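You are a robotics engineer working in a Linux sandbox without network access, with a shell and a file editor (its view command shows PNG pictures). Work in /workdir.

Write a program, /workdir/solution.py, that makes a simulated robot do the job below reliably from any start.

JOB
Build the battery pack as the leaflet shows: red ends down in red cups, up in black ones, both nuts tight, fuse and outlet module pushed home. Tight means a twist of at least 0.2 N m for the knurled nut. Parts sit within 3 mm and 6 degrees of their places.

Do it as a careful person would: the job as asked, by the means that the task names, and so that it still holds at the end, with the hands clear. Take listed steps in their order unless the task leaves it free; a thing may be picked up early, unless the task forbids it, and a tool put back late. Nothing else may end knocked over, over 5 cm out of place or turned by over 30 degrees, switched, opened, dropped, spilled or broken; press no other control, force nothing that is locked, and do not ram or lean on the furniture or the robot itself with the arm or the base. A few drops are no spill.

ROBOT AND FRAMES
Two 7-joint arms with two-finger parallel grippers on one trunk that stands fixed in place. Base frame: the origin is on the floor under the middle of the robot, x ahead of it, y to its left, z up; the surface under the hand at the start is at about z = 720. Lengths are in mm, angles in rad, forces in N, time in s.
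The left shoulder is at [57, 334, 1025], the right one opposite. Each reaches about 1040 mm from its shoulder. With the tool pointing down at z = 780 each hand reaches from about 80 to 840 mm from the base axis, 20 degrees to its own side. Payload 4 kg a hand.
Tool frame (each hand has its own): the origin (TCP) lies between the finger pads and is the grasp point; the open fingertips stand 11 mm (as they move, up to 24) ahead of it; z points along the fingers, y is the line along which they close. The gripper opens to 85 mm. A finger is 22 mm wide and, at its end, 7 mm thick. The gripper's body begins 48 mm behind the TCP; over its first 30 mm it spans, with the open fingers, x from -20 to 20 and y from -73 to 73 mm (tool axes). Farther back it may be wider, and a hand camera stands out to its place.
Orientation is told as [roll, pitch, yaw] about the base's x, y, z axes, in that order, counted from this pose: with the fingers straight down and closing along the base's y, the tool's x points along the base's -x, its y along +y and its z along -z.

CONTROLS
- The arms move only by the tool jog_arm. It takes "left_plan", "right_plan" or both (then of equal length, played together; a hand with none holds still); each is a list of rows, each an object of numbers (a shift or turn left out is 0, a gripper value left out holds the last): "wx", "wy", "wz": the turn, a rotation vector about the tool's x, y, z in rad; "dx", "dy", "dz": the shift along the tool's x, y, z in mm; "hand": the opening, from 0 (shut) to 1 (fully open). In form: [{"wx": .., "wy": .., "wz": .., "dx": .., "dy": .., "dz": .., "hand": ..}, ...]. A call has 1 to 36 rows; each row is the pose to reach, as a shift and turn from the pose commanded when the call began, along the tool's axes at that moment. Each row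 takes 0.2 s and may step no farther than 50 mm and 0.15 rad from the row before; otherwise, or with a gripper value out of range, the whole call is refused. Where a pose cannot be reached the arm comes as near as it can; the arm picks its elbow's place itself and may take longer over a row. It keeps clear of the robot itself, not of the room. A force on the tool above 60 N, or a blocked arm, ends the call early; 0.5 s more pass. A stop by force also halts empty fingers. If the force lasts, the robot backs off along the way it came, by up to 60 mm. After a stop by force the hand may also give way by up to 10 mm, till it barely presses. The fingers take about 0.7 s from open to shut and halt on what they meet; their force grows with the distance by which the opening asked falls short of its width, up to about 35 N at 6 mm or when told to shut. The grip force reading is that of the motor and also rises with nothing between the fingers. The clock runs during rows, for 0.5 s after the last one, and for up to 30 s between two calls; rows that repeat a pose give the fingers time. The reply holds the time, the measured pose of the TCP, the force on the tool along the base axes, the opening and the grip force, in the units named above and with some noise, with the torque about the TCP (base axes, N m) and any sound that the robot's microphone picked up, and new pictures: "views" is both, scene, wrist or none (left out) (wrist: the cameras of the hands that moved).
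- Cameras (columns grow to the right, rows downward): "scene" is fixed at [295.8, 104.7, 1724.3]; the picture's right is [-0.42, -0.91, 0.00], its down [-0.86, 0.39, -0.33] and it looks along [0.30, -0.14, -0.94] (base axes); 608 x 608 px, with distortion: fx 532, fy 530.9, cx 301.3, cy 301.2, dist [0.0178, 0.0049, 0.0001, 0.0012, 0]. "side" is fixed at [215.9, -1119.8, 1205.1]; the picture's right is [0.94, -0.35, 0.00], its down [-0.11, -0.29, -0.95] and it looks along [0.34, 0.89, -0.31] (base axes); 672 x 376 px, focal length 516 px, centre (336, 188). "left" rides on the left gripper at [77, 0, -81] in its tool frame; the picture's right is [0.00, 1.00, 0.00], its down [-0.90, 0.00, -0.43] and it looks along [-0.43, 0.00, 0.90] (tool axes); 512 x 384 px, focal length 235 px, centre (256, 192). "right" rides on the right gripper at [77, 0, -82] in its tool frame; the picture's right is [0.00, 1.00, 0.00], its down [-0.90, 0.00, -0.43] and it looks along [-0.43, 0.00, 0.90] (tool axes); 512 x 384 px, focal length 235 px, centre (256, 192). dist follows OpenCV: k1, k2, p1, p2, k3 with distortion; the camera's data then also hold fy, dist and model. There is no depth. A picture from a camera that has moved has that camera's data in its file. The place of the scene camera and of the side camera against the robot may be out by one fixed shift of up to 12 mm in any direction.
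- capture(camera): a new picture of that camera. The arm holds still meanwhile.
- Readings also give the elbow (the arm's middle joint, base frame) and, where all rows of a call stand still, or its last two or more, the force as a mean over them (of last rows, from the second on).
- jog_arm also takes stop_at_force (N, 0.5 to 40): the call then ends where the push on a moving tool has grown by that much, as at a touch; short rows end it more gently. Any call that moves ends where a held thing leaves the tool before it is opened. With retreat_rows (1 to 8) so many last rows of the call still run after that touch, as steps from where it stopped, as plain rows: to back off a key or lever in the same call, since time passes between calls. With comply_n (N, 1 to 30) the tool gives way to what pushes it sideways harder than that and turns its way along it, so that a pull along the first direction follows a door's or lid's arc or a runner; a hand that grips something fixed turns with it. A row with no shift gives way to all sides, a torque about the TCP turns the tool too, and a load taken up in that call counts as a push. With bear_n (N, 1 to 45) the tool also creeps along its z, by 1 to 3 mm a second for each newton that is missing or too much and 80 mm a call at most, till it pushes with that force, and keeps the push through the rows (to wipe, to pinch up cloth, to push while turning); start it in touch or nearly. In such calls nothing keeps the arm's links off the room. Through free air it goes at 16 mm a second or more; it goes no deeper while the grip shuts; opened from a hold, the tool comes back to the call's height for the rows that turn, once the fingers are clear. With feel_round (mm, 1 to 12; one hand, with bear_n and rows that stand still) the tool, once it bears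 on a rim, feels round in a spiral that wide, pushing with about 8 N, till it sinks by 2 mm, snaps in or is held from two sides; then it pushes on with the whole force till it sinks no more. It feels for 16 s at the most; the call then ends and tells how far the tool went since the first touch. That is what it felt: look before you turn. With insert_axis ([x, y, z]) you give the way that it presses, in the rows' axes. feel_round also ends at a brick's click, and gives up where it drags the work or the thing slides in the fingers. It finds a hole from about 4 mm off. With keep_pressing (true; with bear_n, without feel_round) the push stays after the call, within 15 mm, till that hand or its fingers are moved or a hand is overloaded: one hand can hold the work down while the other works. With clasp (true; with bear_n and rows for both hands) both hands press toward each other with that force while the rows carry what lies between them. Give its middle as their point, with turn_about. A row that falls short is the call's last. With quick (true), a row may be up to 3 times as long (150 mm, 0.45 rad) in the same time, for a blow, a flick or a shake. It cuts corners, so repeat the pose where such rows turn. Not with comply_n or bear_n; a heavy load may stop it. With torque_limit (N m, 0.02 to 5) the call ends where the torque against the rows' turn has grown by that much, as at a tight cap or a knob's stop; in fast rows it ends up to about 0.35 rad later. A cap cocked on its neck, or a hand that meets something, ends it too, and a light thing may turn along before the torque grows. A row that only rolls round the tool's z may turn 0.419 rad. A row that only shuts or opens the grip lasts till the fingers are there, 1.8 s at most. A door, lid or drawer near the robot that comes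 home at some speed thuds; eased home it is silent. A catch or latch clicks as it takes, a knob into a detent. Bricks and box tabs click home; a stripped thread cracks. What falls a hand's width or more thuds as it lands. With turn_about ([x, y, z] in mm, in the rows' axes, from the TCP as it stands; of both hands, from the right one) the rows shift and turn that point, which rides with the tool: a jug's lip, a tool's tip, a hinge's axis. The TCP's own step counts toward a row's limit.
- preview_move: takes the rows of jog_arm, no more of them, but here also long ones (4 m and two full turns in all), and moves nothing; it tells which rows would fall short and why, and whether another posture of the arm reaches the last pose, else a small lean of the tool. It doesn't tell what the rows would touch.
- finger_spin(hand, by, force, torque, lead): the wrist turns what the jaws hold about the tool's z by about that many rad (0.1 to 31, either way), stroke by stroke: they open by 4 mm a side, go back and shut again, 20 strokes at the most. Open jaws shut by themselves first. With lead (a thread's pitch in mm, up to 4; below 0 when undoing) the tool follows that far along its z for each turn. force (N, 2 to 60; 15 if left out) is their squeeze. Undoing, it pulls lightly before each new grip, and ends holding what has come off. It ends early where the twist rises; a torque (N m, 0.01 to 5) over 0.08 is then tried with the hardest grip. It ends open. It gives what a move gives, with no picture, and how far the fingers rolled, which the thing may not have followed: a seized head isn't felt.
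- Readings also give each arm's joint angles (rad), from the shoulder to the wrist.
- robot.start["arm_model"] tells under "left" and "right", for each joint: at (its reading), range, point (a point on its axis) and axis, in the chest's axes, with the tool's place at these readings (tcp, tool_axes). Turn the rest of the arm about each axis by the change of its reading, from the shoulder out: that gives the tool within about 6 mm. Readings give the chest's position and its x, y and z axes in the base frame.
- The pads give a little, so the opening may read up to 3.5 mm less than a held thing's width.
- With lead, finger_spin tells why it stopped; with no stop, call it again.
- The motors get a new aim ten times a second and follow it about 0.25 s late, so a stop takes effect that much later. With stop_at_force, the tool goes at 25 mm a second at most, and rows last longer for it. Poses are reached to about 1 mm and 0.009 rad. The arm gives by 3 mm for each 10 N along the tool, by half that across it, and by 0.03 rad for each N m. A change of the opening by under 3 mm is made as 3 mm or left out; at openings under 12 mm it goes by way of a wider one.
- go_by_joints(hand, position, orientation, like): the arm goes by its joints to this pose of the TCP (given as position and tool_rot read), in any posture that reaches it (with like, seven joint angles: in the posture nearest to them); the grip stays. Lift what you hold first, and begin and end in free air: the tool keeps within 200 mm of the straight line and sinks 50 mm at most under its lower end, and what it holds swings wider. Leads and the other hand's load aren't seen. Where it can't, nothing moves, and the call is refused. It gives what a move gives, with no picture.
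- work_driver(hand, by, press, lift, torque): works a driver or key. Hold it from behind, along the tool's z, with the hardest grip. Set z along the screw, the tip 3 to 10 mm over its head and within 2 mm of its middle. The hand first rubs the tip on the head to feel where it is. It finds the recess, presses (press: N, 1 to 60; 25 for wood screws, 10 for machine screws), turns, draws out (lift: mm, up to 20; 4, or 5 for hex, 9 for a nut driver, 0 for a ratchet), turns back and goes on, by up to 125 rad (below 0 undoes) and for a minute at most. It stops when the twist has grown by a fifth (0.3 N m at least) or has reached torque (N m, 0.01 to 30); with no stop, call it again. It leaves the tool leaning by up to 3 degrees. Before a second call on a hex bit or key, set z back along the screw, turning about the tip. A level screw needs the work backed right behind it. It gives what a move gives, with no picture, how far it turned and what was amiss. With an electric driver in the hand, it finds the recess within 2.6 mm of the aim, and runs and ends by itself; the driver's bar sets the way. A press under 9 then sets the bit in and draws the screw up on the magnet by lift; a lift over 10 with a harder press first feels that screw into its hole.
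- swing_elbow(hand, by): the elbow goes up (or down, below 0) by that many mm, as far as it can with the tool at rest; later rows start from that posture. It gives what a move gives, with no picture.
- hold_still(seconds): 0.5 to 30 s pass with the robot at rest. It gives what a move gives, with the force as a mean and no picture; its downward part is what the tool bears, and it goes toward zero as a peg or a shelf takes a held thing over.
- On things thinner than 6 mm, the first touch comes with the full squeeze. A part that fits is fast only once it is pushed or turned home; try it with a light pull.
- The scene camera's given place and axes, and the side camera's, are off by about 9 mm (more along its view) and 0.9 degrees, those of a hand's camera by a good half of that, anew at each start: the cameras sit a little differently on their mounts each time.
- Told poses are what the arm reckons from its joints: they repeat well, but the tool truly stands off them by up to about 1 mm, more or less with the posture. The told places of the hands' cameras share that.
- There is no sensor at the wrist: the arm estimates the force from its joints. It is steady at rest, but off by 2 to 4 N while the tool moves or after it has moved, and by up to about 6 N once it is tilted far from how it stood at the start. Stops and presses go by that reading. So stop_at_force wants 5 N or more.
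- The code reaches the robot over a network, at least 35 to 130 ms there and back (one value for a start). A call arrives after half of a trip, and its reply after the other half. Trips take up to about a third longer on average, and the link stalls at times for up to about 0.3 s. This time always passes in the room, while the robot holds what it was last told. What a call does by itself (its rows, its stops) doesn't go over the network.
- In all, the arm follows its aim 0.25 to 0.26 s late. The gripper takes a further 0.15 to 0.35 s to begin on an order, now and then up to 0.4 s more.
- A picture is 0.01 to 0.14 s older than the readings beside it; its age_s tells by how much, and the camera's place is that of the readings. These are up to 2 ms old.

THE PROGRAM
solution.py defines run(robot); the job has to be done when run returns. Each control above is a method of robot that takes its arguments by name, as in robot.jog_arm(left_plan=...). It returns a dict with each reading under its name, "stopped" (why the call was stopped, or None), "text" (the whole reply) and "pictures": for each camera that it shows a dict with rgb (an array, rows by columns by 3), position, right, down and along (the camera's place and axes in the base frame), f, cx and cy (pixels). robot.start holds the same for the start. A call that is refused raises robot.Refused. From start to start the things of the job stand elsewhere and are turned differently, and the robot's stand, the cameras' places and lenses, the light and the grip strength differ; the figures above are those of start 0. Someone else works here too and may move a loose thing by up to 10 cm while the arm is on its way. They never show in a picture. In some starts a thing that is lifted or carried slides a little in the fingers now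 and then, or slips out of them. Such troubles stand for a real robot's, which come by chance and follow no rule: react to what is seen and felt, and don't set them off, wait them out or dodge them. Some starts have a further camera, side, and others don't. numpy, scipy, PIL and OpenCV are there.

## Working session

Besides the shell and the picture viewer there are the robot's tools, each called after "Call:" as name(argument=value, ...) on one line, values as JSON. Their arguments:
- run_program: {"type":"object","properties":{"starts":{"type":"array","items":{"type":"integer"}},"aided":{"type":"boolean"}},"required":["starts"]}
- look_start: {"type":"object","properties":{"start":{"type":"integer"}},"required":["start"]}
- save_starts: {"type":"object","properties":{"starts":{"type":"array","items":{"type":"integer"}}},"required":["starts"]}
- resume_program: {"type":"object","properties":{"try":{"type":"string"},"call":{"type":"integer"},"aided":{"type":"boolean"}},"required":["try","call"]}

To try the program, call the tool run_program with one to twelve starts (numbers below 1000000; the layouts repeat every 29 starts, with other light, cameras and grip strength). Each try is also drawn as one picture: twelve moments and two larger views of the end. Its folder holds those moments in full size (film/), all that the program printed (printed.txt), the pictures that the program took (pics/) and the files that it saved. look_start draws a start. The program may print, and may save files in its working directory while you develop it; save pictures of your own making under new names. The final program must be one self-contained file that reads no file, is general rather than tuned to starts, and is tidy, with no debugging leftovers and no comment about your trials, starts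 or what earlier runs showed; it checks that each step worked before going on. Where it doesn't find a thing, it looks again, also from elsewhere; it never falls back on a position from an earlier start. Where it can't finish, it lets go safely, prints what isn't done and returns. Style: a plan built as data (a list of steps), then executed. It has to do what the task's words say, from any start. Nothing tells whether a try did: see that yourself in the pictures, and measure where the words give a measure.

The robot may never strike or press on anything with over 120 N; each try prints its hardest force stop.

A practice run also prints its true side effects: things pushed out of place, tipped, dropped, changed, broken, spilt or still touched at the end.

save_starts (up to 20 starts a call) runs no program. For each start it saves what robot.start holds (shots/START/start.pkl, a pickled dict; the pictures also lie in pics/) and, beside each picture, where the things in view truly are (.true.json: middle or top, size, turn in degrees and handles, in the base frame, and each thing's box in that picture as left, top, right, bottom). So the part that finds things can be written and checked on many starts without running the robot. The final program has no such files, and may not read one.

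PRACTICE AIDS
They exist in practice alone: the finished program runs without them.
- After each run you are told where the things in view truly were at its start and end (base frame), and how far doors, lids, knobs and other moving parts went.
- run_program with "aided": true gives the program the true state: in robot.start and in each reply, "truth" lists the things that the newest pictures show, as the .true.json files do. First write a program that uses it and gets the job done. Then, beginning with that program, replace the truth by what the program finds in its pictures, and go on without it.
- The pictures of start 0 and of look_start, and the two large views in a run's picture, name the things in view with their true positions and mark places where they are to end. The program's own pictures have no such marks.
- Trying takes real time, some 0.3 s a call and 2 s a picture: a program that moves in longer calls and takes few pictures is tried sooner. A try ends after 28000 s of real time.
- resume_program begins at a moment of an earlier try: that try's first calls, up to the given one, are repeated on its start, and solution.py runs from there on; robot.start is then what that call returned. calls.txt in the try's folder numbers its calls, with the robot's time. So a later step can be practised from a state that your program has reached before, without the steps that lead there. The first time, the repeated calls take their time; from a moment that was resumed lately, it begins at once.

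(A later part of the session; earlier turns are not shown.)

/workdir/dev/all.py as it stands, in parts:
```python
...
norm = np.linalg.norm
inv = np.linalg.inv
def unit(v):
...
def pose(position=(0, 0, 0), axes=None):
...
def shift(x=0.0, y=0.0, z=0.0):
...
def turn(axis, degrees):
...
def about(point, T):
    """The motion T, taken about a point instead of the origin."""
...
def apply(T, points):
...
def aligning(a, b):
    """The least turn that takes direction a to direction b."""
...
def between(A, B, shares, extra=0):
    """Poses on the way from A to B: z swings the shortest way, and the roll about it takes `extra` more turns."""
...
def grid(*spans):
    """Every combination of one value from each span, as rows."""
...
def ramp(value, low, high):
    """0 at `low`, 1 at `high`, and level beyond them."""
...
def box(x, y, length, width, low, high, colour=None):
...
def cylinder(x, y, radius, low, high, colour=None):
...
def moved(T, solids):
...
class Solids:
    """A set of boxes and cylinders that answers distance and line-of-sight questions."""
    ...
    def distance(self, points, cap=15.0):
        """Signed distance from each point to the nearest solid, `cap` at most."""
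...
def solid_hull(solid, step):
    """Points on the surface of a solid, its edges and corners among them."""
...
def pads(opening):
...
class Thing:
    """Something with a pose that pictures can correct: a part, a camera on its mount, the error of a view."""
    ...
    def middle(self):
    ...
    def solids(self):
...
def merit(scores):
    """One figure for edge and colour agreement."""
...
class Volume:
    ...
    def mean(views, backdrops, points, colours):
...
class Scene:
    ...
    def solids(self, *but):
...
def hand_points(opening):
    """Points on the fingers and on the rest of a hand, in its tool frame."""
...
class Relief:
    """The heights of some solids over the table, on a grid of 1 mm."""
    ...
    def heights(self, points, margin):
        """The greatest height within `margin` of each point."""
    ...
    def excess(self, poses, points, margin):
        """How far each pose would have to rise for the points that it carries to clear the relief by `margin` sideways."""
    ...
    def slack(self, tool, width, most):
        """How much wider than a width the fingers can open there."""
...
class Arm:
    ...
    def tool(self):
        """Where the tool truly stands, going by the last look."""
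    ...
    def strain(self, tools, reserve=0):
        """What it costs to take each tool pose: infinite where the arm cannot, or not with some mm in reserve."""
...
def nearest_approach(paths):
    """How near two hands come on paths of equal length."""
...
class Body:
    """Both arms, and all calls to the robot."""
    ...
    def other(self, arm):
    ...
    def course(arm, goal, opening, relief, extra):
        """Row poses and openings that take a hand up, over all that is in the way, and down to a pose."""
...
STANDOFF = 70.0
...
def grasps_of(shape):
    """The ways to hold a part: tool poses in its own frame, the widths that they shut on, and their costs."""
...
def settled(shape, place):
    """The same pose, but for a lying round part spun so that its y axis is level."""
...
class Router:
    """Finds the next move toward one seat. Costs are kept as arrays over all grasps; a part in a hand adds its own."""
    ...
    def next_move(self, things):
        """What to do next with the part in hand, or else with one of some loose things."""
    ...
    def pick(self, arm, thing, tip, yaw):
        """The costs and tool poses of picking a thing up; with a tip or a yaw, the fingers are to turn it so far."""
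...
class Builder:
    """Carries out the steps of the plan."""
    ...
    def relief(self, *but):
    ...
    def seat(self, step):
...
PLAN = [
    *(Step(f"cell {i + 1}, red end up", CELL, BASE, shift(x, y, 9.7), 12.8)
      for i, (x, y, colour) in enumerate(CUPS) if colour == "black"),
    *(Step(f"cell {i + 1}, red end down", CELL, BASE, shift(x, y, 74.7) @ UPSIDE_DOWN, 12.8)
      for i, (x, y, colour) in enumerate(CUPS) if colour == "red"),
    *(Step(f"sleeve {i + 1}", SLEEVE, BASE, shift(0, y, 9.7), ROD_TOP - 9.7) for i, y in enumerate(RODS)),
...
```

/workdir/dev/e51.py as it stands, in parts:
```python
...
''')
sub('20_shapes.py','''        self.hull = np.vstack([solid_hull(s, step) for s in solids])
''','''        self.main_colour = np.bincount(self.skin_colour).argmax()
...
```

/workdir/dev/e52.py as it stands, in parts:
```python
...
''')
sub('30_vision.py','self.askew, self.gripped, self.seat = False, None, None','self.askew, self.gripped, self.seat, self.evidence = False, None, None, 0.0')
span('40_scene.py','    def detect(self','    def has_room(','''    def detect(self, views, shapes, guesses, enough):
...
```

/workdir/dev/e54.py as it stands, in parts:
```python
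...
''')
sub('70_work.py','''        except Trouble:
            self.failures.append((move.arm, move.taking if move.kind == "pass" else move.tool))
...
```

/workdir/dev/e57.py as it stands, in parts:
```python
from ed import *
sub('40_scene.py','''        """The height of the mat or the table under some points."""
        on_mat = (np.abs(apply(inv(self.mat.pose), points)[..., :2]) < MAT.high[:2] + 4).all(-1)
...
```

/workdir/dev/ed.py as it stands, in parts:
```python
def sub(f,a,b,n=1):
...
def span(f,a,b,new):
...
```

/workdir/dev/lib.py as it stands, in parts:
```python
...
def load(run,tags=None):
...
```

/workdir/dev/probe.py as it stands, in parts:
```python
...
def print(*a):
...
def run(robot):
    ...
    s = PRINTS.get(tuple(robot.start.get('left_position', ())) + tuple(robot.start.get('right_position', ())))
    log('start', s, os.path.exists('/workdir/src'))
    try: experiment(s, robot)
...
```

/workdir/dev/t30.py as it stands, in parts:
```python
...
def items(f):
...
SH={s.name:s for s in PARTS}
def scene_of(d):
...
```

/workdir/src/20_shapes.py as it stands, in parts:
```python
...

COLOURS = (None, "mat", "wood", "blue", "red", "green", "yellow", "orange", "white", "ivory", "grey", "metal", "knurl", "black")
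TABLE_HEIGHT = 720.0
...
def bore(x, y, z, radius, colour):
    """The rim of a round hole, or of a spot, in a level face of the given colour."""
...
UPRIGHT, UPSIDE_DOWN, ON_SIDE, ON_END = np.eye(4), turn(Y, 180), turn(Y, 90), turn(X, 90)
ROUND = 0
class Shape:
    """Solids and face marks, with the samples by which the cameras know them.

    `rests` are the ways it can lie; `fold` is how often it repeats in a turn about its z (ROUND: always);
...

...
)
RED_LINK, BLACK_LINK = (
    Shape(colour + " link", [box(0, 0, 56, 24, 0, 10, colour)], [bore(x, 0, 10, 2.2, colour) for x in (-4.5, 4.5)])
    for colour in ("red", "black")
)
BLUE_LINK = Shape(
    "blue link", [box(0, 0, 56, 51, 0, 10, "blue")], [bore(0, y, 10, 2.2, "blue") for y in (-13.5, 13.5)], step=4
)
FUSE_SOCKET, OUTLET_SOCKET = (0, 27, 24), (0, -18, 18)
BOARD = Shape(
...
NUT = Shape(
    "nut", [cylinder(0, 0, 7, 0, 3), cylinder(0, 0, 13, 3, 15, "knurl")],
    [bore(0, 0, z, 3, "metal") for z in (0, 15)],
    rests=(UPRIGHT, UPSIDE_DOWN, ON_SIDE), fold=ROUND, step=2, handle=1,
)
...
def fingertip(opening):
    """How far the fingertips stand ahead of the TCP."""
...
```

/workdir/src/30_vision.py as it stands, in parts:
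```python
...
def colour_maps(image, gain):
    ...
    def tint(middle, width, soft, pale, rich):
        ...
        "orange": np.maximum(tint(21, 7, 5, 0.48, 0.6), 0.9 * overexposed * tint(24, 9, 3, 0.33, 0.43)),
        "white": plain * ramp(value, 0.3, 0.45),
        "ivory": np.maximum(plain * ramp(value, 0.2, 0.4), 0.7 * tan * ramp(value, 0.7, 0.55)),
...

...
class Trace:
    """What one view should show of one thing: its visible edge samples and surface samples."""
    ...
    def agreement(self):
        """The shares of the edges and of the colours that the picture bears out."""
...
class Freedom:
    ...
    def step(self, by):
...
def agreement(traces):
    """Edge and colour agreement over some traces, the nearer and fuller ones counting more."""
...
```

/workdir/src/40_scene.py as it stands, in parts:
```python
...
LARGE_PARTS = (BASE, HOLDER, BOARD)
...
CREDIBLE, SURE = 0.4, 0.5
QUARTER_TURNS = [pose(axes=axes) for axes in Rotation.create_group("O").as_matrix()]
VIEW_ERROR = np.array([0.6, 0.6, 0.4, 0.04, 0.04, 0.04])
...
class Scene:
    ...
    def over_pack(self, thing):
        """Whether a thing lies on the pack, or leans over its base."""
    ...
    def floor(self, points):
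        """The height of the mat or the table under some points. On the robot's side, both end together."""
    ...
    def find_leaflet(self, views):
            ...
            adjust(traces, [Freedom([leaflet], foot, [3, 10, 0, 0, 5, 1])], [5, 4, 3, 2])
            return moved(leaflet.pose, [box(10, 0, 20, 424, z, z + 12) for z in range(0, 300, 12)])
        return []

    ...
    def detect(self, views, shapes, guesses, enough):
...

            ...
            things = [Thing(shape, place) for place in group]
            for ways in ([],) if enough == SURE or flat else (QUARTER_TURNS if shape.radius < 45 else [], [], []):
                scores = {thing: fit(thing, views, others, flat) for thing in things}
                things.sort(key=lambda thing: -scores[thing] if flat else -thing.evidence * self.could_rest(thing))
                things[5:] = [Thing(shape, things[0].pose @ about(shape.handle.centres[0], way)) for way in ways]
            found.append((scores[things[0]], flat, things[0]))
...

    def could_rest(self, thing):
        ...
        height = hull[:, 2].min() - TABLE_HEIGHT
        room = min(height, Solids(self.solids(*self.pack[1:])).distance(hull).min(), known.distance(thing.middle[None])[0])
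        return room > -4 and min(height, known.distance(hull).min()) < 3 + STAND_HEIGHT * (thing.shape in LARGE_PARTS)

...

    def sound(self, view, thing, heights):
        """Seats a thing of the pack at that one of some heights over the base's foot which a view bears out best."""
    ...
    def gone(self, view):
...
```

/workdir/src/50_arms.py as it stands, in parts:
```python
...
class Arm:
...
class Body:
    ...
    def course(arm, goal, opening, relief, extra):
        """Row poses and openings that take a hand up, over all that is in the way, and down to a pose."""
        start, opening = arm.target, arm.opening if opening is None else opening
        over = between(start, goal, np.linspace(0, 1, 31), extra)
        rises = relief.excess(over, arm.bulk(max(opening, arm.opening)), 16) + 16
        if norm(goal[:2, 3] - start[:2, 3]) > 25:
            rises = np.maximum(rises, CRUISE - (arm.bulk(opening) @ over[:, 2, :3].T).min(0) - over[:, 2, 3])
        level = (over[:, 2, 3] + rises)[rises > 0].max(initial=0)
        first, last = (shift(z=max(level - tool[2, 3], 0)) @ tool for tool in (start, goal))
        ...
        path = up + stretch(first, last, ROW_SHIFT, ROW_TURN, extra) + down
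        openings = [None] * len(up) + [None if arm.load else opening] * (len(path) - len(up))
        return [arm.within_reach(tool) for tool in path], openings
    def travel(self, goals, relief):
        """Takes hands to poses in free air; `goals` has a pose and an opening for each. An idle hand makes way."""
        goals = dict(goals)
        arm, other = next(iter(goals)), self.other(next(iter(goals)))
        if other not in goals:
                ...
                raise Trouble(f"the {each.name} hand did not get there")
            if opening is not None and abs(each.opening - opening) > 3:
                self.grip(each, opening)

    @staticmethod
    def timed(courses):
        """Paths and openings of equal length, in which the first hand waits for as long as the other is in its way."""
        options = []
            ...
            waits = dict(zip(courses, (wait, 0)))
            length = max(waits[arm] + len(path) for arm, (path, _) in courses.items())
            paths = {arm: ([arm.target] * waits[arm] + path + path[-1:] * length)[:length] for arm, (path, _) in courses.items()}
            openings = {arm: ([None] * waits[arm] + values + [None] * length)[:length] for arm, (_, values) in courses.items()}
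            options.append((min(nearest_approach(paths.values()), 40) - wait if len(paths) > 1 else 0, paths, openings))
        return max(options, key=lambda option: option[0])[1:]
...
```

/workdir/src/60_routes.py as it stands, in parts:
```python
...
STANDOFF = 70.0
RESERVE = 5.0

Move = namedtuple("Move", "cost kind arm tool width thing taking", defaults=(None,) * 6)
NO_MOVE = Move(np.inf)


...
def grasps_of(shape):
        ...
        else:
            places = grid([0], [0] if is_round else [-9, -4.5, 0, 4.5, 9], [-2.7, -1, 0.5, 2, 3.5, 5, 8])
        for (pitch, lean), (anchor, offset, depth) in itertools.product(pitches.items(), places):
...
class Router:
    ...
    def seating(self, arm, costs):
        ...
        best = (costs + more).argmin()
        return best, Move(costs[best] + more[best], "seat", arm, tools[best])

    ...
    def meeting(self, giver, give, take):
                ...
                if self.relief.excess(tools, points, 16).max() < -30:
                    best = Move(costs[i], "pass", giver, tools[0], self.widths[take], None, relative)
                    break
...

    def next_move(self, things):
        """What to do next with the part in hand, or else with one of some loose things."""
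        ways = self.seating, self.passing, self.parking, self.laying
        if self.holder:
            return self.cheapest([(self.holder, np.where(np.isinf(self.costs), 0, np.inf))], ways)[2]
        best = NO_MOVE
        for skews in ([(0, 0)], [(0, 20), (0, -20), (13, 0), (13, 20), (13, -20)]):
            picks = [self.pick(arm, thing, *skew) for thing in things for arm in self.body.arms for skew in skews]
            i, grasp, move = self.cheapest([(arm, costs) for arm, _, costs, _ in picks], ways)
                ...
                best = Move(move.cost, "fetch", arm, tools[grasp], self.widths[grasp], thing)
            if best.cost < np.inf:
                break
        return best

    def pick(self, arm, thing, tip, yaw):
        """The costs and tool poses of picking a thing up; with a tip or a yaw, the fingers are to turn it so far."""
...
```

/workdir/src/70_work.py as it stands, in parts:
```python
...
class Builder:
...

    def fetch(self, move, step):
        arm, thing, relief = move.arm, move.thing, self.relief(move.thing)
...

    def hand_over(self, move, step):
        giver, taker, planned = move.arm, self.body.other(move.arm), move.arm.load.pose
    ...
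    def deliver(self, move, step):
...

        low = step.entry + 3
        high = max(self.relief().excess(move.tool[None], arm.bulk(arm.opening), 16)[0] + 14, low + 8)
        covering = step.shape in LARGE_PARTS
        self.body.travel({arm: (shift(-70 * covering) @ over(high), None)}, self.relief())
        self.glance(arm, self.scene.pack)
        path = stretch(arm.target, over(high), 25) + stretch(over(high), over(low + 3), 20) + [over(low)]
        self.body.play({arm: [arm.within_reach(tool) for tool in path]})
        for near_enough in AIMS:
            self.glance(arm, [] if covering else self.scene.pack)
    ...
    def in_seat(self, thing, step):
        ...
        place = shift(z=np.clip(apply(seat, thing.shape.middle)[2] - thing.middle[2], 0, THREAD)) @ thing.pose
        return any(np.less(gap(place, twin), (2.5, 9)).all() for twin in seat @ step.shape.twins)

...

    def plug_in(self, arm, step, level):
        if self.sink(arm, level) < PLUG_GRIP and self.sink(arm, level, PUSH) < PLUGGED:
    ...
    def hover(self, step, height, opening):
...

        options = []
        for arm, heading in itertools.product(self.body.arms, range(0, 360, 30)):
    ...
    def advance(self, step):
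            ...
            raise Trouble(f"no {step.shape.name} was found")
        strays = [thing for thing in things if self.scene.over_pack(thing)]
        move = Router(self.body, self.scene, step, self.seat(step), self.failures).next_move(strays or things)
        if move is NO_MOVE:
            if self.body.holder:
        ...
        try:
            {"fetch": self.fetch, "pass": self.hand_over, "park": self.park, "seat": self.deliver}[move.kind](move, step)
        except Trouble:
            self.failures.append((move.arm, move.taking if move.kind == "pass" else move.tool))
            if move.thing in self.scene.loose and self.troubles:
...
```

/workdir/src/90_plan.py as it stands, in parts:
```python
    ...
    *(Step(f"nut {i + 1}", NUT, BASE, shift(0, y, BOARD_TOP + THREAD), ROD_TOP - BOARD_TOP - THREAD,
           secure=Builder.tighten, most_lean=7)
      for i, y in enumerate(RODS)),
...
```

```bash
cd /workdir; cp -r src dev/bak/src_1730; cd dev; cat > st.py <<'E'
from t30 import *
class R0: pass
def builder_at(run,n=None,pick=None):
    r=R0(); r.Refused=ValueError; r.start=items(f'/workdir/runs/{run}/start.pkl')[0]; b=Builder(r)
    sts=[s for s in items(f'/workdir/runs/{run}/states.pkl') if s]
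    d=[s for s in sts if (s['n']==n if pick is None else pick(s))][-1 if pick is None else 0]
    b.scene=S=scene_of(d); b.fitted={k:S.things[i] for k,i in d['fitted'].items()}; b.stale=False; b.done=set(d['done'])
    for a,e in zip(b.body.arms,d['arms']):
        a.mount.pose,a.aim,a.error,a.width,a.told,a.opening=e['mount'],e['aim'],e['error'],e['width'],e['told'],e['opening']
        if e['load']: a.load=Thing(SH[e['load'][0]],e['load'][1]); a.load.gripped=e['load'][3]
    return b
def plan_view(S,things=(),tools=(),centre=None,half=130,scale=3):
    R=Relief(S.solids()); c=np.array(centre if centre is not None else things[0].middle[:2]); xs=np.arange(-half,half,1/scale)
    P=np.dstack(np.meshgrid(c[0]-xs,c[1]-xs,indexing='ij')); h=R.heights(P,0)
    im=cv2.applyColorMap(np.uint8(np.clip((h-715)*2.2,0,255)),cv2.COLORMAP_TURBO)
    def px(p): return np.int32(((c-p[:,:2])+half)*scale)[:,::-1]
    for t in things: cv2.polylines(im,[cv2.convexHull(px(apply(t.pose,t.shape.hull)))],True,(255,255,255),1)
    for T,w in tools:
        for s in moved(T,pads(w)): cv2.polylines(im,[cv2.convexHull(px(solid_hull(s,100)))],True,(0,0,255),1)
    return im
E
cat > t49.py <<'E'
from st import *
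b=builder_at('018_start52',337); step=PLAN[7]; mv=Router(b.body,b.scene,step,b.seat(step),[]).next_move([])
g,t=mv.arm,b.body.other(mv.arm); goals={g:(mv.tool,None),t:(mv.tool@mv.taking@shift(z=-STANDOFF),34)}
C={a:Body.course(a,*goals[a],b.relief(),0) for a in goals}
for w in [(0,0),(2,0),(6,0),(0,2),(0,4),(0,8),(0,12)]:
    W=dict(zip(C,w)); n=max(W[a]+len(C[a][0]) for a in C)
    P={a:([a.target]*W[a]+C[a][0]+C[a][0][-1:]*n)[:n] for a in C}
    print(w,[int(nearest_approach([[x],[y]])) for x,y in zip(*P.values())])
E
python t49.py; cat > t50.py <<'E'
from st import *
ims=[]
for run,name in (('018_start57','sleeve'),('018_start53','cell'),('018_start56','holder')):
    sts=[s for s in items(f'/workdir/runs/{run}/states.pkl') if s]
    n=[s['n'] for s in sts if not any(a['load'] for a in s['arms'])][-1]
    b=builder_at(run,n); t=[t for t in b.scene.loose if t.shape.name==name][-1]; print(t.pose.round(2)); ims.append(plan_view(b.scene,[t],scale=2))
cv2.imwrite('../v/m.jpg',np.hstack(ims))
E
python t50.py
```

```text
(0, 0) [150, 103, 52, 1, -14, -21, -22, -36, -61, -51, -47, -41, -32, -22, -12, -1, 10, 21]
(2, 0) [154, 120, 78, 29, -22, -66, -70, -66, -90, -76, -61, -51, -47, -41, -32, -22, -12, -1, 10, 21]
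(6, 0) [154, 120, 83, 47, 20, -6, -49, -97, -89, -94, -103, -101, -90, -76, -61, -51, -47, -41, -32, -22, -12, -1, 10, 21]
(0, 2) [186, 176, 127, 79, 61, 50, 43, 38, 7, -22, -47, -41, -32, -22, -12, -1, 10, 21]
(0, 4) [186, 176, 166, 158, 140, 127, 118, 112, 93, 60, 28, -2, -32, -22, -12, -1, 10, 21]
(0, 8) [186, 176, 166, 158, 180, 206, 235, 267, 250, 222, 194, 166, 137, 108, 75, 42, 10, 21]
(0, 12) [186, 176, 166, 158, 180, 206, 235, 267, 289, 301, 313, 325, 297, 269, 241, 212, 183, 154, 111, 66, 21]
[[   0.     -0.98    0.2   777.19]
 [   0.      0.2     0.98 -151.51]
 [  -1.     -0.      0.    739.86]
 [   0.      0.      0.      1.  ]]
[[ -0.     0.99  -0.16 931.44]
 [ -0.    -0.16  -0.99  11.51]
 [ -1.     0.     0.   728.88]
 [  0.     0.     0.     1.  ]]
[[   1.      0.     -0.    649.75]
 [  -0.      1.     -0.   -142.25]
 [   0.      0.      1.    732.  ]
 [   0.      0.      0.      1.  ]]
```

View /workdir/v/m.jpg

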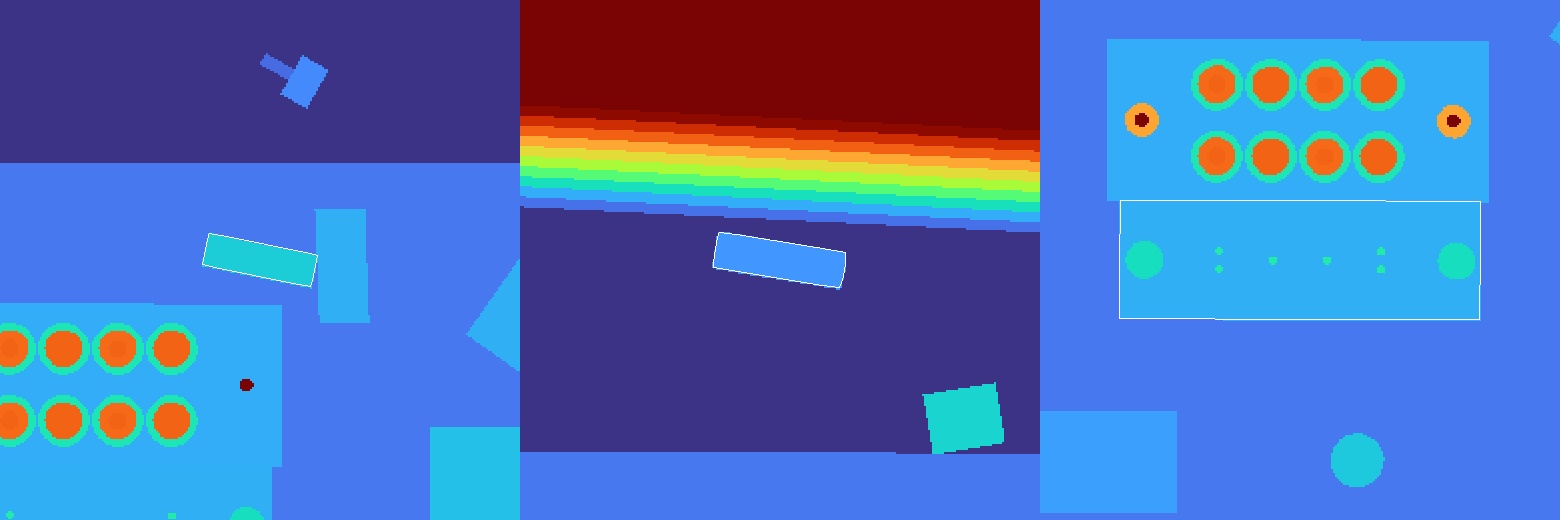

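```bash
cd /workdir/dev; cat > t51.py <<'E'
from st import *
for run,name in (('018_start57','sleeve'),('018_start53','cell'),('018_start56','holder')):
    sts=[s for s in items(f'/workdir/runs/{run}/states.pkl') if s]
    n=[s['n'] for s in sts if not any(a['load'] for a in s['arms'])][-1]
    b=builder_at(run,n); t=[t for t in b.scene.loose if t.shape.name==name][-1]; R=b.relief(t); G,W,C=grasps_of(t.shape); print(name,len(G))
    for arm in b.body.arms:
      for tip,yaw in [(0,0),(0,20),(0,-20),(0,40),(0,-40),(13,0)]:
        skew = about(t.middle, turn(np.cross(t.middle - arm.shoulder, Z), tip) @ turn(Z, yaw))
        T=(settled(t.shape,skew@t.pose)@t.shape.twins)[None]@G[:,None]; w=np.broadcast_to(W[:,None],T.shape[:2]); ok=T[...,2,2]<-.5; T,w=T[ok],w[ok]; c=[len(T)]
        ok=np.isfinite(np.maximum(arm.strain(T,5),arm.strain(shift(z=25)@T,5))); T,w=T[ok],w[ok]; c.append(len(T))
        for W0 in np.unique(w):
            U=T[w==W0]; c.append('| w%.0f'%W0); e=R.excess(U,hand_points(round(W0+6))[0],1); e2=R.excess(U,hand_points(round(W0))[0],0); e=np.maximum(e,e2); c.append('fing %d (%.1f)'%((e<-1).sum(),e.min()))
            e3=R.excess(U,hand_points(round(W0+12))[1],6); c.append('body %d both %d best %.1f'%((e3<-5).sum(),((e3<-5)&(e<-1)).sum(),e3[e<-1].min(initial=99)))
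        print('  ',arm.name,tip,yaw,*c)
E
python t51.py
```

```text
sleeve 1340
   left 0 0 13160 2126 | w16 fing 0 (4.1) body 0 both 0 best 99.0 | w55 fing 0 (8.8) body 0 both 0 best 99.0
   left 0 20 13160 2100 | w16 fing 0 (2.3) body 0 both 0 best 99.0 | w55 fing 0 (15.1) body 0 both 0 best 99.0
   left 0 -20 13160 2288 | w16 fing 0 (3.4) body 0 both 0 best 99.0 | w55 fing 0 (5.0) body 0 both 0 best 99.0
   left 0 40 13160 1662 | w16 fing 0 (-0.2) body 0 both 0 best 99.0
   left 0 -40 13160 2156 | w16 fing 0 (3.4) body 0 both 0 best 99.0 | w55 fing 0 (5.4) body 0 both 0 best 99.0
   left 13 0 14224 2576 | w16 fing 0 (5.3) body 0 both 0 best 99.0 | w55 fing 0 (5.9) body 0 both 0 best 99.0
   right 0 0 13160 4772 | w16 fing 0 (-0.6) body 338 both 0 best 99.0 | w55 fing 0 (5.5) body 13 both 0 best 99.0
   right 0 20 13160 4786 | w16 fing 0 (3.0) body 370 both 0 best 99.0 | w55 fing 0 (5.3) body 0 both 0 best 99.0
   right 0 -20 13160 4382 | w16 fing 32 (-3.1) body 196 both 0 best 27.9 | w55 fing 0 (4.1) body 10 both 0 best 99.0
   right 0 40 13160 4660 | w16 fing 0 (1.3) body 414 both 0 best 99.0 | w55 fing 0 (5.3) body 0 both 0 best 99.0
   right 0 -40 13160 3954 | w16 fing 40 (-3.9) body 56 both 12 best -7.0 | w55 fing 0 (5.4) body 0 both 0 best 99.0
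   right 13 0 14224 5300 | w16 fing 0 (0.1) body 372 both 0 best 99.0 | w55 fing 0 (8.5) body 19 both 0 best 99.0
cell 1308
   left 0 0 6600 537 | w18 fing 0 (6.9) body 0 both 0 best 99.0 | w65 fing 0 (0.3) body 6 both 0 best 99.0
   left 0 20 6600 292 | w18 fing 0 (7.3) body 0 both 0 best 99.0
   left 0 -20 6600 566 | w18 fing 0 (6.9) body 0 both 0 best 99.0 | w65 fing 0 (1.6) body 16 both 0 best 99.0
   left 0 40 6600 316 | w18 fing 0 (4.4) body 25 both 0 best 99.0
   left 0 -40 6600 352 | w18 fing 0 (6.9) body 0 both 0 best 99.0 | w65 fing 0 (25.1) body 0 both 0 best 99.0
   left 13 0 6872 640 | w18 fing 0 (5.7) body 0 both 0 best 99.0 | w65 fing 0 (2.3) body 7 both 0 best 99.0
   right 0 0 6600 474 | w18 fing 0 (6.2) body 12 both 0 best 99.0 | w65 fing 0 (0.7) body 0 both 0 best 99.0
   right 0 20 6600 657 | w18 fing 0 (6.9) body 0 both 0 best 99.0 | w65 fing 0 (-0.5) body 9 both 0 best 99.0
   right 0 -20 6600 394 | w18 fing 0 (4.4) body 29 both 0 best 99.0
   right 0 40 6600 632 | w18 fing 0 (6.9) body 0 both 0 best 99.0 | w65 fing 0 (9.6) body 5 both 0 best 99.0
   right 0 -40 6600 429 | w18 fing 0 (-0.1) body 67 both 0 best 99.0
   right 13 0 7192 593 | w18 fing 0 (5.2) body 16 both 0 best 99.0 | w65 fing 0 (4.6) body 5 both 0 best 99.0
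holder 3020
   left 0 0 2880 904 | w59 fing 0 (56.9) body 0 both 0 best 99.0
   left 0 20 2880 1036 | w59 fing 0 (11.1) body 0 both 0 best 99.0
   left 0 -20 2880 464 | w59 fing 0 (62.9) body 0 both 0 best 99.0
   left 0 40 2880 728 | w59 fing 2 (-1.4) body 134 both 2 best -13.6
   left 0 -40 2880 0
   left 13 0 2784 1880 | w59 fing 0 (46.3) body 0 both 0 best 99.0
   right 0 0 2880 2628 | w59 fing 0 (56.9) body 0 both 0 best 99.0
   right 0 20 2880 2880 | w59 fing 0 (11.1) body 0 both 0 best 99.0
   right 0 -20 2880 2356 | w59 fing 0 (9.0) body 0 both 0 best 99.0
   right 0 40 2880 2648 | w59 fing 4 (-1.4) body 134 both 2 best -13.6
   right 0 -40 2880 2138 | w59 fing 0 (0.1) body 120 both 0 best 99.0
   right 13 0 2880 2788 | w59 fing 0 (45.5) body 0 both 0 best 99.0
```

```bash
cd /workdir; cat dev/ed.py; cat > /tmp/e1.py <<'E'
import sys; sys.path.insert(0,'/workdir/dev')
from ed import *
import os; os.chdir('/workdir/src')
# shapes
sub('20_shapes.py','''COLOURS = (None, "mat", "wood", "blue", "red", "green", "yellow", "orange", "white", "ivory", "grey", "metal", "knurl", "black")''',
'''COLOURS = (None, "mat", "wood", "blue", "red", "green", "yellow", "orange", "copper",
           "white", "ivory", "grey", "metal", "knurl", "black")''')
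span('20_shapes.py','RED_LINK, BLACK_LINK = (','FUSE_SOCKET, OUTLET_SOCKET','''RED_LINK, BLACK_LINK, BLUE_LINK = (
    Shape(
        colour + " link",
        [box(0, 0, 56, width, 0.3, 10, colour)] + [box(x, 0, 18, width - 3, 0, 0.3, "copper") for x in (-18, 18)],
        [bore(side * x, side * y, z, 2.2, colour) for side in (-1, 1) for z in (0.3, 10)],
        rests=(UPRIGHT, UPSIDE_DOWN, ON_END), step=2 + width / 24, handle=0,
    )
    for colour, width, x, y in (("red", 24, 4.5, 0), ("black", 24, 4.5, 0), ("blue", 51, 0, 13.5))
)
''')
sub('20_shapes.py','''"nut", [cylinder(0, 0, 7, 0, 3), cylinder(0, 0, 13, 3, 15, "knurl")],''','''"nut", [cylinder(0, 0, 13, 3, 15, "knurl"), cylinder(0, 0, 7, 0, 3)],''')
sub('20_shapes.py','fold=ROUND, step=2, handle=1,','fold=ROUND, step=2, handle=0,')
sub('20_shapes.py','''    """Solids and face marks, with the samples by which the cameras know them.
''','''    """Solids, the bulkiest first, and face marks, with the samples by which the cameras know them.
''')
sub('30_vision.py','''        "white": plain''','''        "copper": np.maximum(tint(30, 14, 8, 0.15, 0.25), 0.7 * plain * ramp(value, 0.6, 0.8)),
        "white": plain''')
# scene
sub('40_scene.py','''QUARTER_TURNS = [''','''HALF_TURNS = [turn(axis, 180) for axis in (X, Y, Z)]
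QUARTER_TURNS = [''')
sub('40_scene.py','''            return moved(leaflet.pose, [box(10, 0, 20, 424, z, z + 12) for z in range(0, 300, 12)])''',
'''            levels = np.r_[0:40:4, 40:301:13]
            return moved(leaflet.pose, [box(10, 0, 20, 424, low, high) for low, high in zip(levels, levels[1:])])''')
sub('40_scene.py','''            for ways in ([],) if enough == SURE or flat else (QUARTER_TURNS if shape.radius < 45 else [], [], []):''',
'''            for ways in ([],) if flat else (HALF_TURNS if shape in LARGE_PARTS else QUARTER_TURNS, [], []):''')
sub('40_scene.py','about(shape.handle.centres[0], way)) for way in ways]','about(shape.body.centres[0], way)) for way in ways]')
sub('40_scene.py','''        room = min(height, Solids(self.solids(*self.pack[1:])).distance(hull).min(), known.distance(thing.middle[None])[0])
''','''        closed = Solids(self.solids(*self.pack) + [base.solids[0] for base in self.pack[:1]])
        room = min(height, closed.distance(hull).min(), known.distance(thing.middle[None])[0])
''')
sub('40_scene.py','''    def sound(self''','''    def turn_round(self, view, thing):
        """Gives a thing half a turn if a close view clearly speaks for that. Returns whether it did."""
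        options, error = [], view.error.pose
        for place in [thing.pose] + [thing.pose @ about(thing.shape.middle, way) for way in HALF_TURNS]:
            thing.pose = place
            score = merit(Trace(view, thing, Solids(self.solids(thing))).agreement())
            options.append((score - 0.12 * bool(options), place))
        thing.pose = max(options, key=lambda option: option[0])[1]
        return thing.pose is not options[0][1]

    def sound(self''')
sub('40_scene.py','options, error = [], view.error.pose','options = []')
# arms
sub('50_arms.py','''            if opening is not None and abs(each.opening - opening) > 3:
                self.grip(each, opening)
''','''            if opening is not None and abs(each.opening - opening) > 3:
                self.grip(each, opening)
''')
sub('50_arms.py','''        goals = dict(goals)
''','''        goals = {arm: (goal, None if arm.load else opening) for arm, (goal, opening) in goals.items()}
''')
sub('50_arms.py','''[None if arm.load else opening] * (len(path) - len(up))''','''[opening] * (len(path) - len(up))''')
sub('50_arms.py','''        start, opening = arm.target, arm.opening if opening is None else opening
        over = between(start, goal, np.linspace(0, 1, 31), extra)
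        rises = relief.excess(over, arm.bulk(max(opening, arm.opening)), 16) + 16
        if norm(goal[:2, 3] - start[:2, 3]) > 25:
            rises = np.maximum(rises, CRUISE - (arm.bulk(opening) @ over[:, 2, :3].T).min(0) - over[:, 2, 3])
''','''        start, last_opening = arm.target, arm.opening if opening is None else opening
        over = between(start, goal, np.linspace(0, 1, 31), extra)
        rises = relief.excess(over, arm.bulk(max(last_opening, arm.opening)), 16) + 16
        if norm(goal[:2, 3] - start[:2, 3]) > 25:
            rises = np.maximum(rises, CRUISE - (arm.bulk(last_opening) @ over[:, 2, :3].T).min(0) - over[:, 2, 3])
''')
span('50_arms.py','''        """Paths and openings of equal length, in which''','''            length = max(waits''','''        """Paths and openings of equal length, in which one hand waits for as long as the other is in its way."""
        options = []
        for lead in either_way(max(len(path) for path, _ in courses.values()) + 1, 2) if len(courses) > 1 else [0]:
            waits = dict(zip(courses, (int(max(lead, 0)), int(max(-lead, 0)))))
''')
sub('50_arms.py','40) - wait if len(paths) > 1 else 0','40) - abs(lead) if len(paths) > 1 else 0')
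# routes
sub('60_routes.py','places = grid([0], [0] if is_round else [-9','places = grid([0], [0] if is_round and not price else [-9')
sub('60_routes.py','''    def next_move(self, things):
        """What to do next with the part in hand, or else with one of some loose things."""
        ways = self.seating, self.passing, self.parking, self.laying
        if self.holder:
            return self.cheapest([(self.holder, np.where(np.isinf(self.costs), 0, np.inf))], ways)[2]
        best = NO_MOVE
''','''    def next_move(self, things):
        """What to do next with the part in hand, or else with one of some loose things. Strays on the pack come first."""
        ways = self.seating, self.passing, self.parking, self.laying
        strays = [thing for thing in things if self.scene.over_pack(thing)]
        if self.holder:
            return self.cheapest([(self.holder, np.where(np.isinf(self.costs), 0, np.inf))], ways[2 * bool(strays):])[2]
        best, things = NO_MOVE, strays or things
''')
sub('60_routes.py','''            if best.cost < np.inf:
                break
        return best

    def pick(''','''            if best.cost < np.inf:
                return best
        return min((self.pushing(thing) for thing in things), key=lambda move: move.cost)

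    def pick(''')
open('60_routes.py','a').write('''
    def pushing(self, thing):
        """For a thing that no grasp has room for: a push with shut fingertips, toward open mat."""
        hull, own, others = apply(thing.pose, thing.shape.hull), Solids(thing.solids), Solids(self.scene.solids(thing))
        hull, relief = hull[hull[:, 2] > hull[:, 2].min() + 2.5], Relief(others.items)
        sides, best = Solids(others.items[1:]), NO_MOVE
        for heading, length in itertools.product(range(0, 360, 20), PUSH_LENGTHS):
            way = turn(Z, heading)[:3, 0]
            ahead = [others.distance(hull + share * length * way).min() for share in (0, 0.3, 0.6, 1)]
            floors = self.scene.floor(thing.middle + np.outer([0, length, length + 70], way))
            if min(ahead) < min(ahead[0], 0) - 1.5 or floors[0] != floors[1] or not floors[2]:
                continue
            farthest = min(norm(thing.middle + length * way - arm.shoulder) for arm in self.body.arms)
            cost = 20 - sides.distance(hull + length * way, 60).mean() / 4 + max(farthest - 780, 0) / 8
            spots = hull - 2.5 * way
            spots = spots[(own.distance(spots) > 1.1) & (np.abs((spots - thing.middle) @ np.cross(Z, way)) < 3 + thing.shape.radius / 6)]
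            if cost < best.cost and len(spots):
                move = self.pushing_along(spots[::1 + len(spots) // 25], way, length, own, relief)
                best = min(best, move._replace(cost=cost + move.cost, thing=thing), key=lambda option: option.cost)
        return best

    def pushing_along(self, spots, way, length, own, relief):
        """The best pose from which to push some way, with the lowest corner of the fingertips at one of some spots."""
        corners = grid([-11, 0, 11], [-7.5, 0, 7.5], [fingertip(0)]) @ PUSH_ATTITUDES[:, :3, :3].transpose(0, 2, 1)
        leading = np.array([rows[rows @ (way - Z) > (rows @ (way - Z)).max() - 1].mean(0) for rows in corners])
        tools = np.repeat(PUSH_ATTITUDES, len(spots), 0)
        tools[:, :3, 3] = (spots - leading[:, None]).reshape(-1, 3)
        (fingers, body), best = hand_points(0), NO_MOVE
        costs = np.array([arm.strain(tools, RESERVE) + arm.strain(pose(length * way + 30 * Z) @ tools, RESERVE) + self.dread(arm, tools)
                          for arm in self.body.arms]) / 2 + 2 * (1 + tools[:, 2, 2])
        for share, (points, margin, below) in itertools.product((0, 1, 0.5), ((fingers, 1, 1), (body, 5, 4))):
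            live = np.flatnonzero(np.isfinite(costs).any(0))
            costs[:, live[relief.excess(pose(share * length * way) @ tools[live], points, margin) > -below]] = np.inf
        for which, i in zip(*np.unravel_index(least(costs, 400), costs.shape)):
            points = apply(tools[i], fingers)
            if min(own.distance(points + z * Z, 3).min() for z in (0, 5, 12)) > 0.7:
                depth = -min(own.distance(points + far * way, 3).min() for far in (6, 9))
                cost = costs[which, i] + 3 * max(3 - depth, 0)
                if cost < best.cost and depth > 0.7:
                    best = Move(cost, "push", self.body.arms[which], tools[i], 0, None, pose(length * way))
        return best
''')
sub('60_routes.py','''RESERVE = 5.0
''','''RESERVE = 5.0
PUSH_LENGTHS = (42, 18)
PUSH_ATTITUDES = np.array([facing(heading, tilt) @ turn(Z, roll) for tilt in (0, 14, 28, 42, 56)
                           for heading in range(0, 360 if tilt else 90, 30) for roll in range(0, 360, 90)])
''')
# work
span('70_work.py','''    def fetch(self, move, step):''','''    def hand_over''','''    def creep(self, arm, path):
        """Goes through row poses as far as nothing is in the way. Returns whether the hand got within 2 mm of the end."""
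        reply = self.body.play({arm: [arm.within_reach(tool) for tool in path]}, stop_at_force=10)
        return not reply["stopped"] or arm.tool[2, 3] < path[-1][2, 3] + 2

    def approach(self, move, opening):
        """Looks at a move's thing from just over it. Returns the way down to it, or None if it lies otherwise than thought."""
        arm, thing, planned = move.arm, move.thing, move.thing.pose
        rise = self.relief().excess(move.tool[None], arm.bulk(opening), 12)[0] + 18
        self.body.travel({arm: (shift(z=rise) @ move.tool, opening)}, self.relief())
        view = self.glance(arm, [thing])
        if not self.troubles and next(self.scene.gone(view), None):
            raise Trouble("something has been moved")
        if self.scene.turn_round(view, thing):
            return None
        if thing.shape.fold == ROUND:
            thing.pose = pose(thing.pose[:3, 3]) @ aligning(planned[:3, 2], thing.pose[:3, 2]) @ pose(axes=planned[:3, :3])
        tool = thing.pose @ inv(planned) @ move.tool
        return stretch(arm.target, shift(z=rise - 6) @ tool, 10) + [shift(z=z) @ tool for z in (*np.arange(rise - 14, 6, -8), 3, 0)]

    def fetch(self, move, step):
        arm, thing = move.arm, move.thing
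        path = self.approach(move, min(move.width + self.relief(thing).slack(move.tool, move.width, 20), FULL_OPENING))
        if path:
            if not self.creep(arm, path):
                raise Trouble(f"the fingers met something on the way to the {thing.shape.name}")
            self.take_hold(arm, thing, thing.pose, move.width)
            self.scene.things.remove(thing)

    def push(self, move, step):
        arm, path = move.arm, self.approach(move, 40)
        if path:
            self.body.grip(arm, 0)
            self.stale = True
            self.failures.append((arm, move.tool))
            if self.creep(arm, path):
                self.body.glide(arm, move.taking @ arm.target, 3, stop_at_force=14)
                self.body.glide(arm, pose(-2 * unit(move.taking[:3, 3])) @ arm.target)
            self.body.rise(arm, 6, 20, 42)

''')
sub('70_work.py','''        low = step.entry + 3
        high = max(self.relief().excess(move.tool[None], arm.bulk(arm.opening), 16)[0] + 14, low + 8)
''','''        def lower(path):
            if not self.creep(arm, path):
                self.stale = True
                raise Trouble(f"something is in the way of the {step.shape.name}")

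        low, foot = step.entry + 3, apply(self.seat(step), step.shape.hull)[:, 2].min()
        high = max(self.relief().excess(move.tool[None], arm.bulk(arm.opening), 16)[0] + 14, low + 8, CRUISE + 10 - foot)
''')
sub('70_work.py','''        path = stretch(arm.target, over(high), 25) + stretch(over(high), over(low + 3), 20) + [over(low)]
        self.body.play({arm: [arm.within_reach(tool) for tool in path]})
''','''        lower(stretch(arm.target, over(high), 25) + stretch(over(high), over(low + 3), 5) + [over(low)])
''')
sub('70_work.py','''    def plug_in(self''','''    def set_on_thread(self, arm, step, level):
        height = self.sink(arm, level)
        if height < -SEATED:
            arm.load.pose = arm.load.gripped = arm.load.pose @ about(NUT.middle, UPSIDE_DOWN)
            raise Trouble("the nut does not take the thread this way up")
        if height > SEATED:
            self.slide_home(arm, step, level)

    def plug_in(self''')
sub('70_work.py','''        strays = [thing for thing in things if self.scene.over_pack(thing)]
        move = Router(self.body, self.scene, step, self.seat(step), self.failures).next_move(strays or things)
''','''        move = Router(self.body, self.scene, step, self.seat(step), self.failures).next_move(things)
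''')
sub('70_work.py','''            {"fetch": self.fetch, "pass": self.hand_over, "park": self.park, "seat": self.deliver}[move.kind](move, step)''',
'''            getattr(self, move.kind)(move, step)''')
sub('70_work.py','move.kind == "pass"','move.kind == "hand_over"')
sub('70_work.py','(2.5, 9)','(2.5, 7)')
sub('60_routes.py','"pass", giver','"hand_over", giver')
sub('60_routes.py','"seat", arm','"deliver", arm')
sub('90_plan.py','''           secure=Builder.tighten, most_lean=7)''','''           Builder.set_on_thread, Builder.tighten, most_lean=7)''')
E
python /tmp/e1.py; grep -n "'pass'\|'seat'\|\"pass\"\|\"seat\"" dev/probe.py dev/x8.py dev/x5.py dev/mock.py dev/fake.py; grep -h "sink h" runs/015*/log.txt | awk '{print $3}' | sort -n | uniq -c | head -5; for r in runs/015*; do sed -n '/STEP nut 1/,/STEP fuse/p' $r/log.txt | grep "sink h" | tr -d '\n'; echo; done
```

```text
def sub(f,a,b,n=1):
    p=f if f.startswith('/') else '/workdir/src/'+f; s=open(p).read(); assert s.count(a)>=1,(f,a); assert n!=1 or s.count(a)==1,(f,a,s.count(a)); open(p,'w').write(s.replace(a,b))
def span(f,a,b,new):
    p=f if f.startswith('/') else '/workdir/src/'+f; s=open(p).read(); i=s.index(a); j=s.index(b,i) if b else len(s); open(p,'w').write(s[:i]+new+s[j:])
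dev/x8.py:8:    if ST['drop'] and ST.get('kind') == 'seat' and h in paths and k.get('quick') and len(paths[h]) > 3:
dev/x8.py:26:    ST['kind'] = 'seat'
dev/mock.py:25:            seq+=' %s%s'%(a.name[0].upper(),{'fetch':'f','pass':'>','park':'p','seat':'s'}[mv.kind])+('%.0f'%tilt if tilt>1 and mv.kind!='pass' else '')+('(%.1f)'%mv.cost if k==0 else '')+('[%.0fs]'%dt if dt>4 else '')
dev/mock.py:28:            elif mv.kind=='pass': b=body.other(a); t=a.load; a.load=None; t.pose=inv(mv.taking)@t.pose; b.load=t; b.width=mv.width
dev/mock.py:31:                if mv.kind=='seat': S.pack.append(t); t.pose=seat; break
      1 -2.4
      1 -2.0
      1 -1.6
      3 -1.3
      1 -1.2
   sink h 0.9 drift [-0.3 -0.2]   sink h 0.1 drift [-0.4 -0.3]
   sink h 1.0 drift [0.4 0.4]   sink h 0.1 drift [-0.  -1.1]
   sink h 0.5 drift [-0.3  0.6]   sink h -0.1 drift [-0.3 -0.9]
   sink h -0.1 drift [ 0.3 -0. ]   sink h -0.1 drift [ 0.2 -0.3]

   sink h 0.7 drift [-0.   0.9]   sink h 0.0 drift [0.5 0. ]   sink h -0.4 drift [-0.2 -0.1]
   sink h 0.5 drift [-0.1  0.8]   sink h 7.2 drift [-0.3 -0.1]   sink h -2.4 drift [0.2 0. ]

   sink h 0.8 drift [0.2 0.2]   sink h 0.2 drift [0.2 0. ]   sink h -0.1 drift [-0.9 -0.3]
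```

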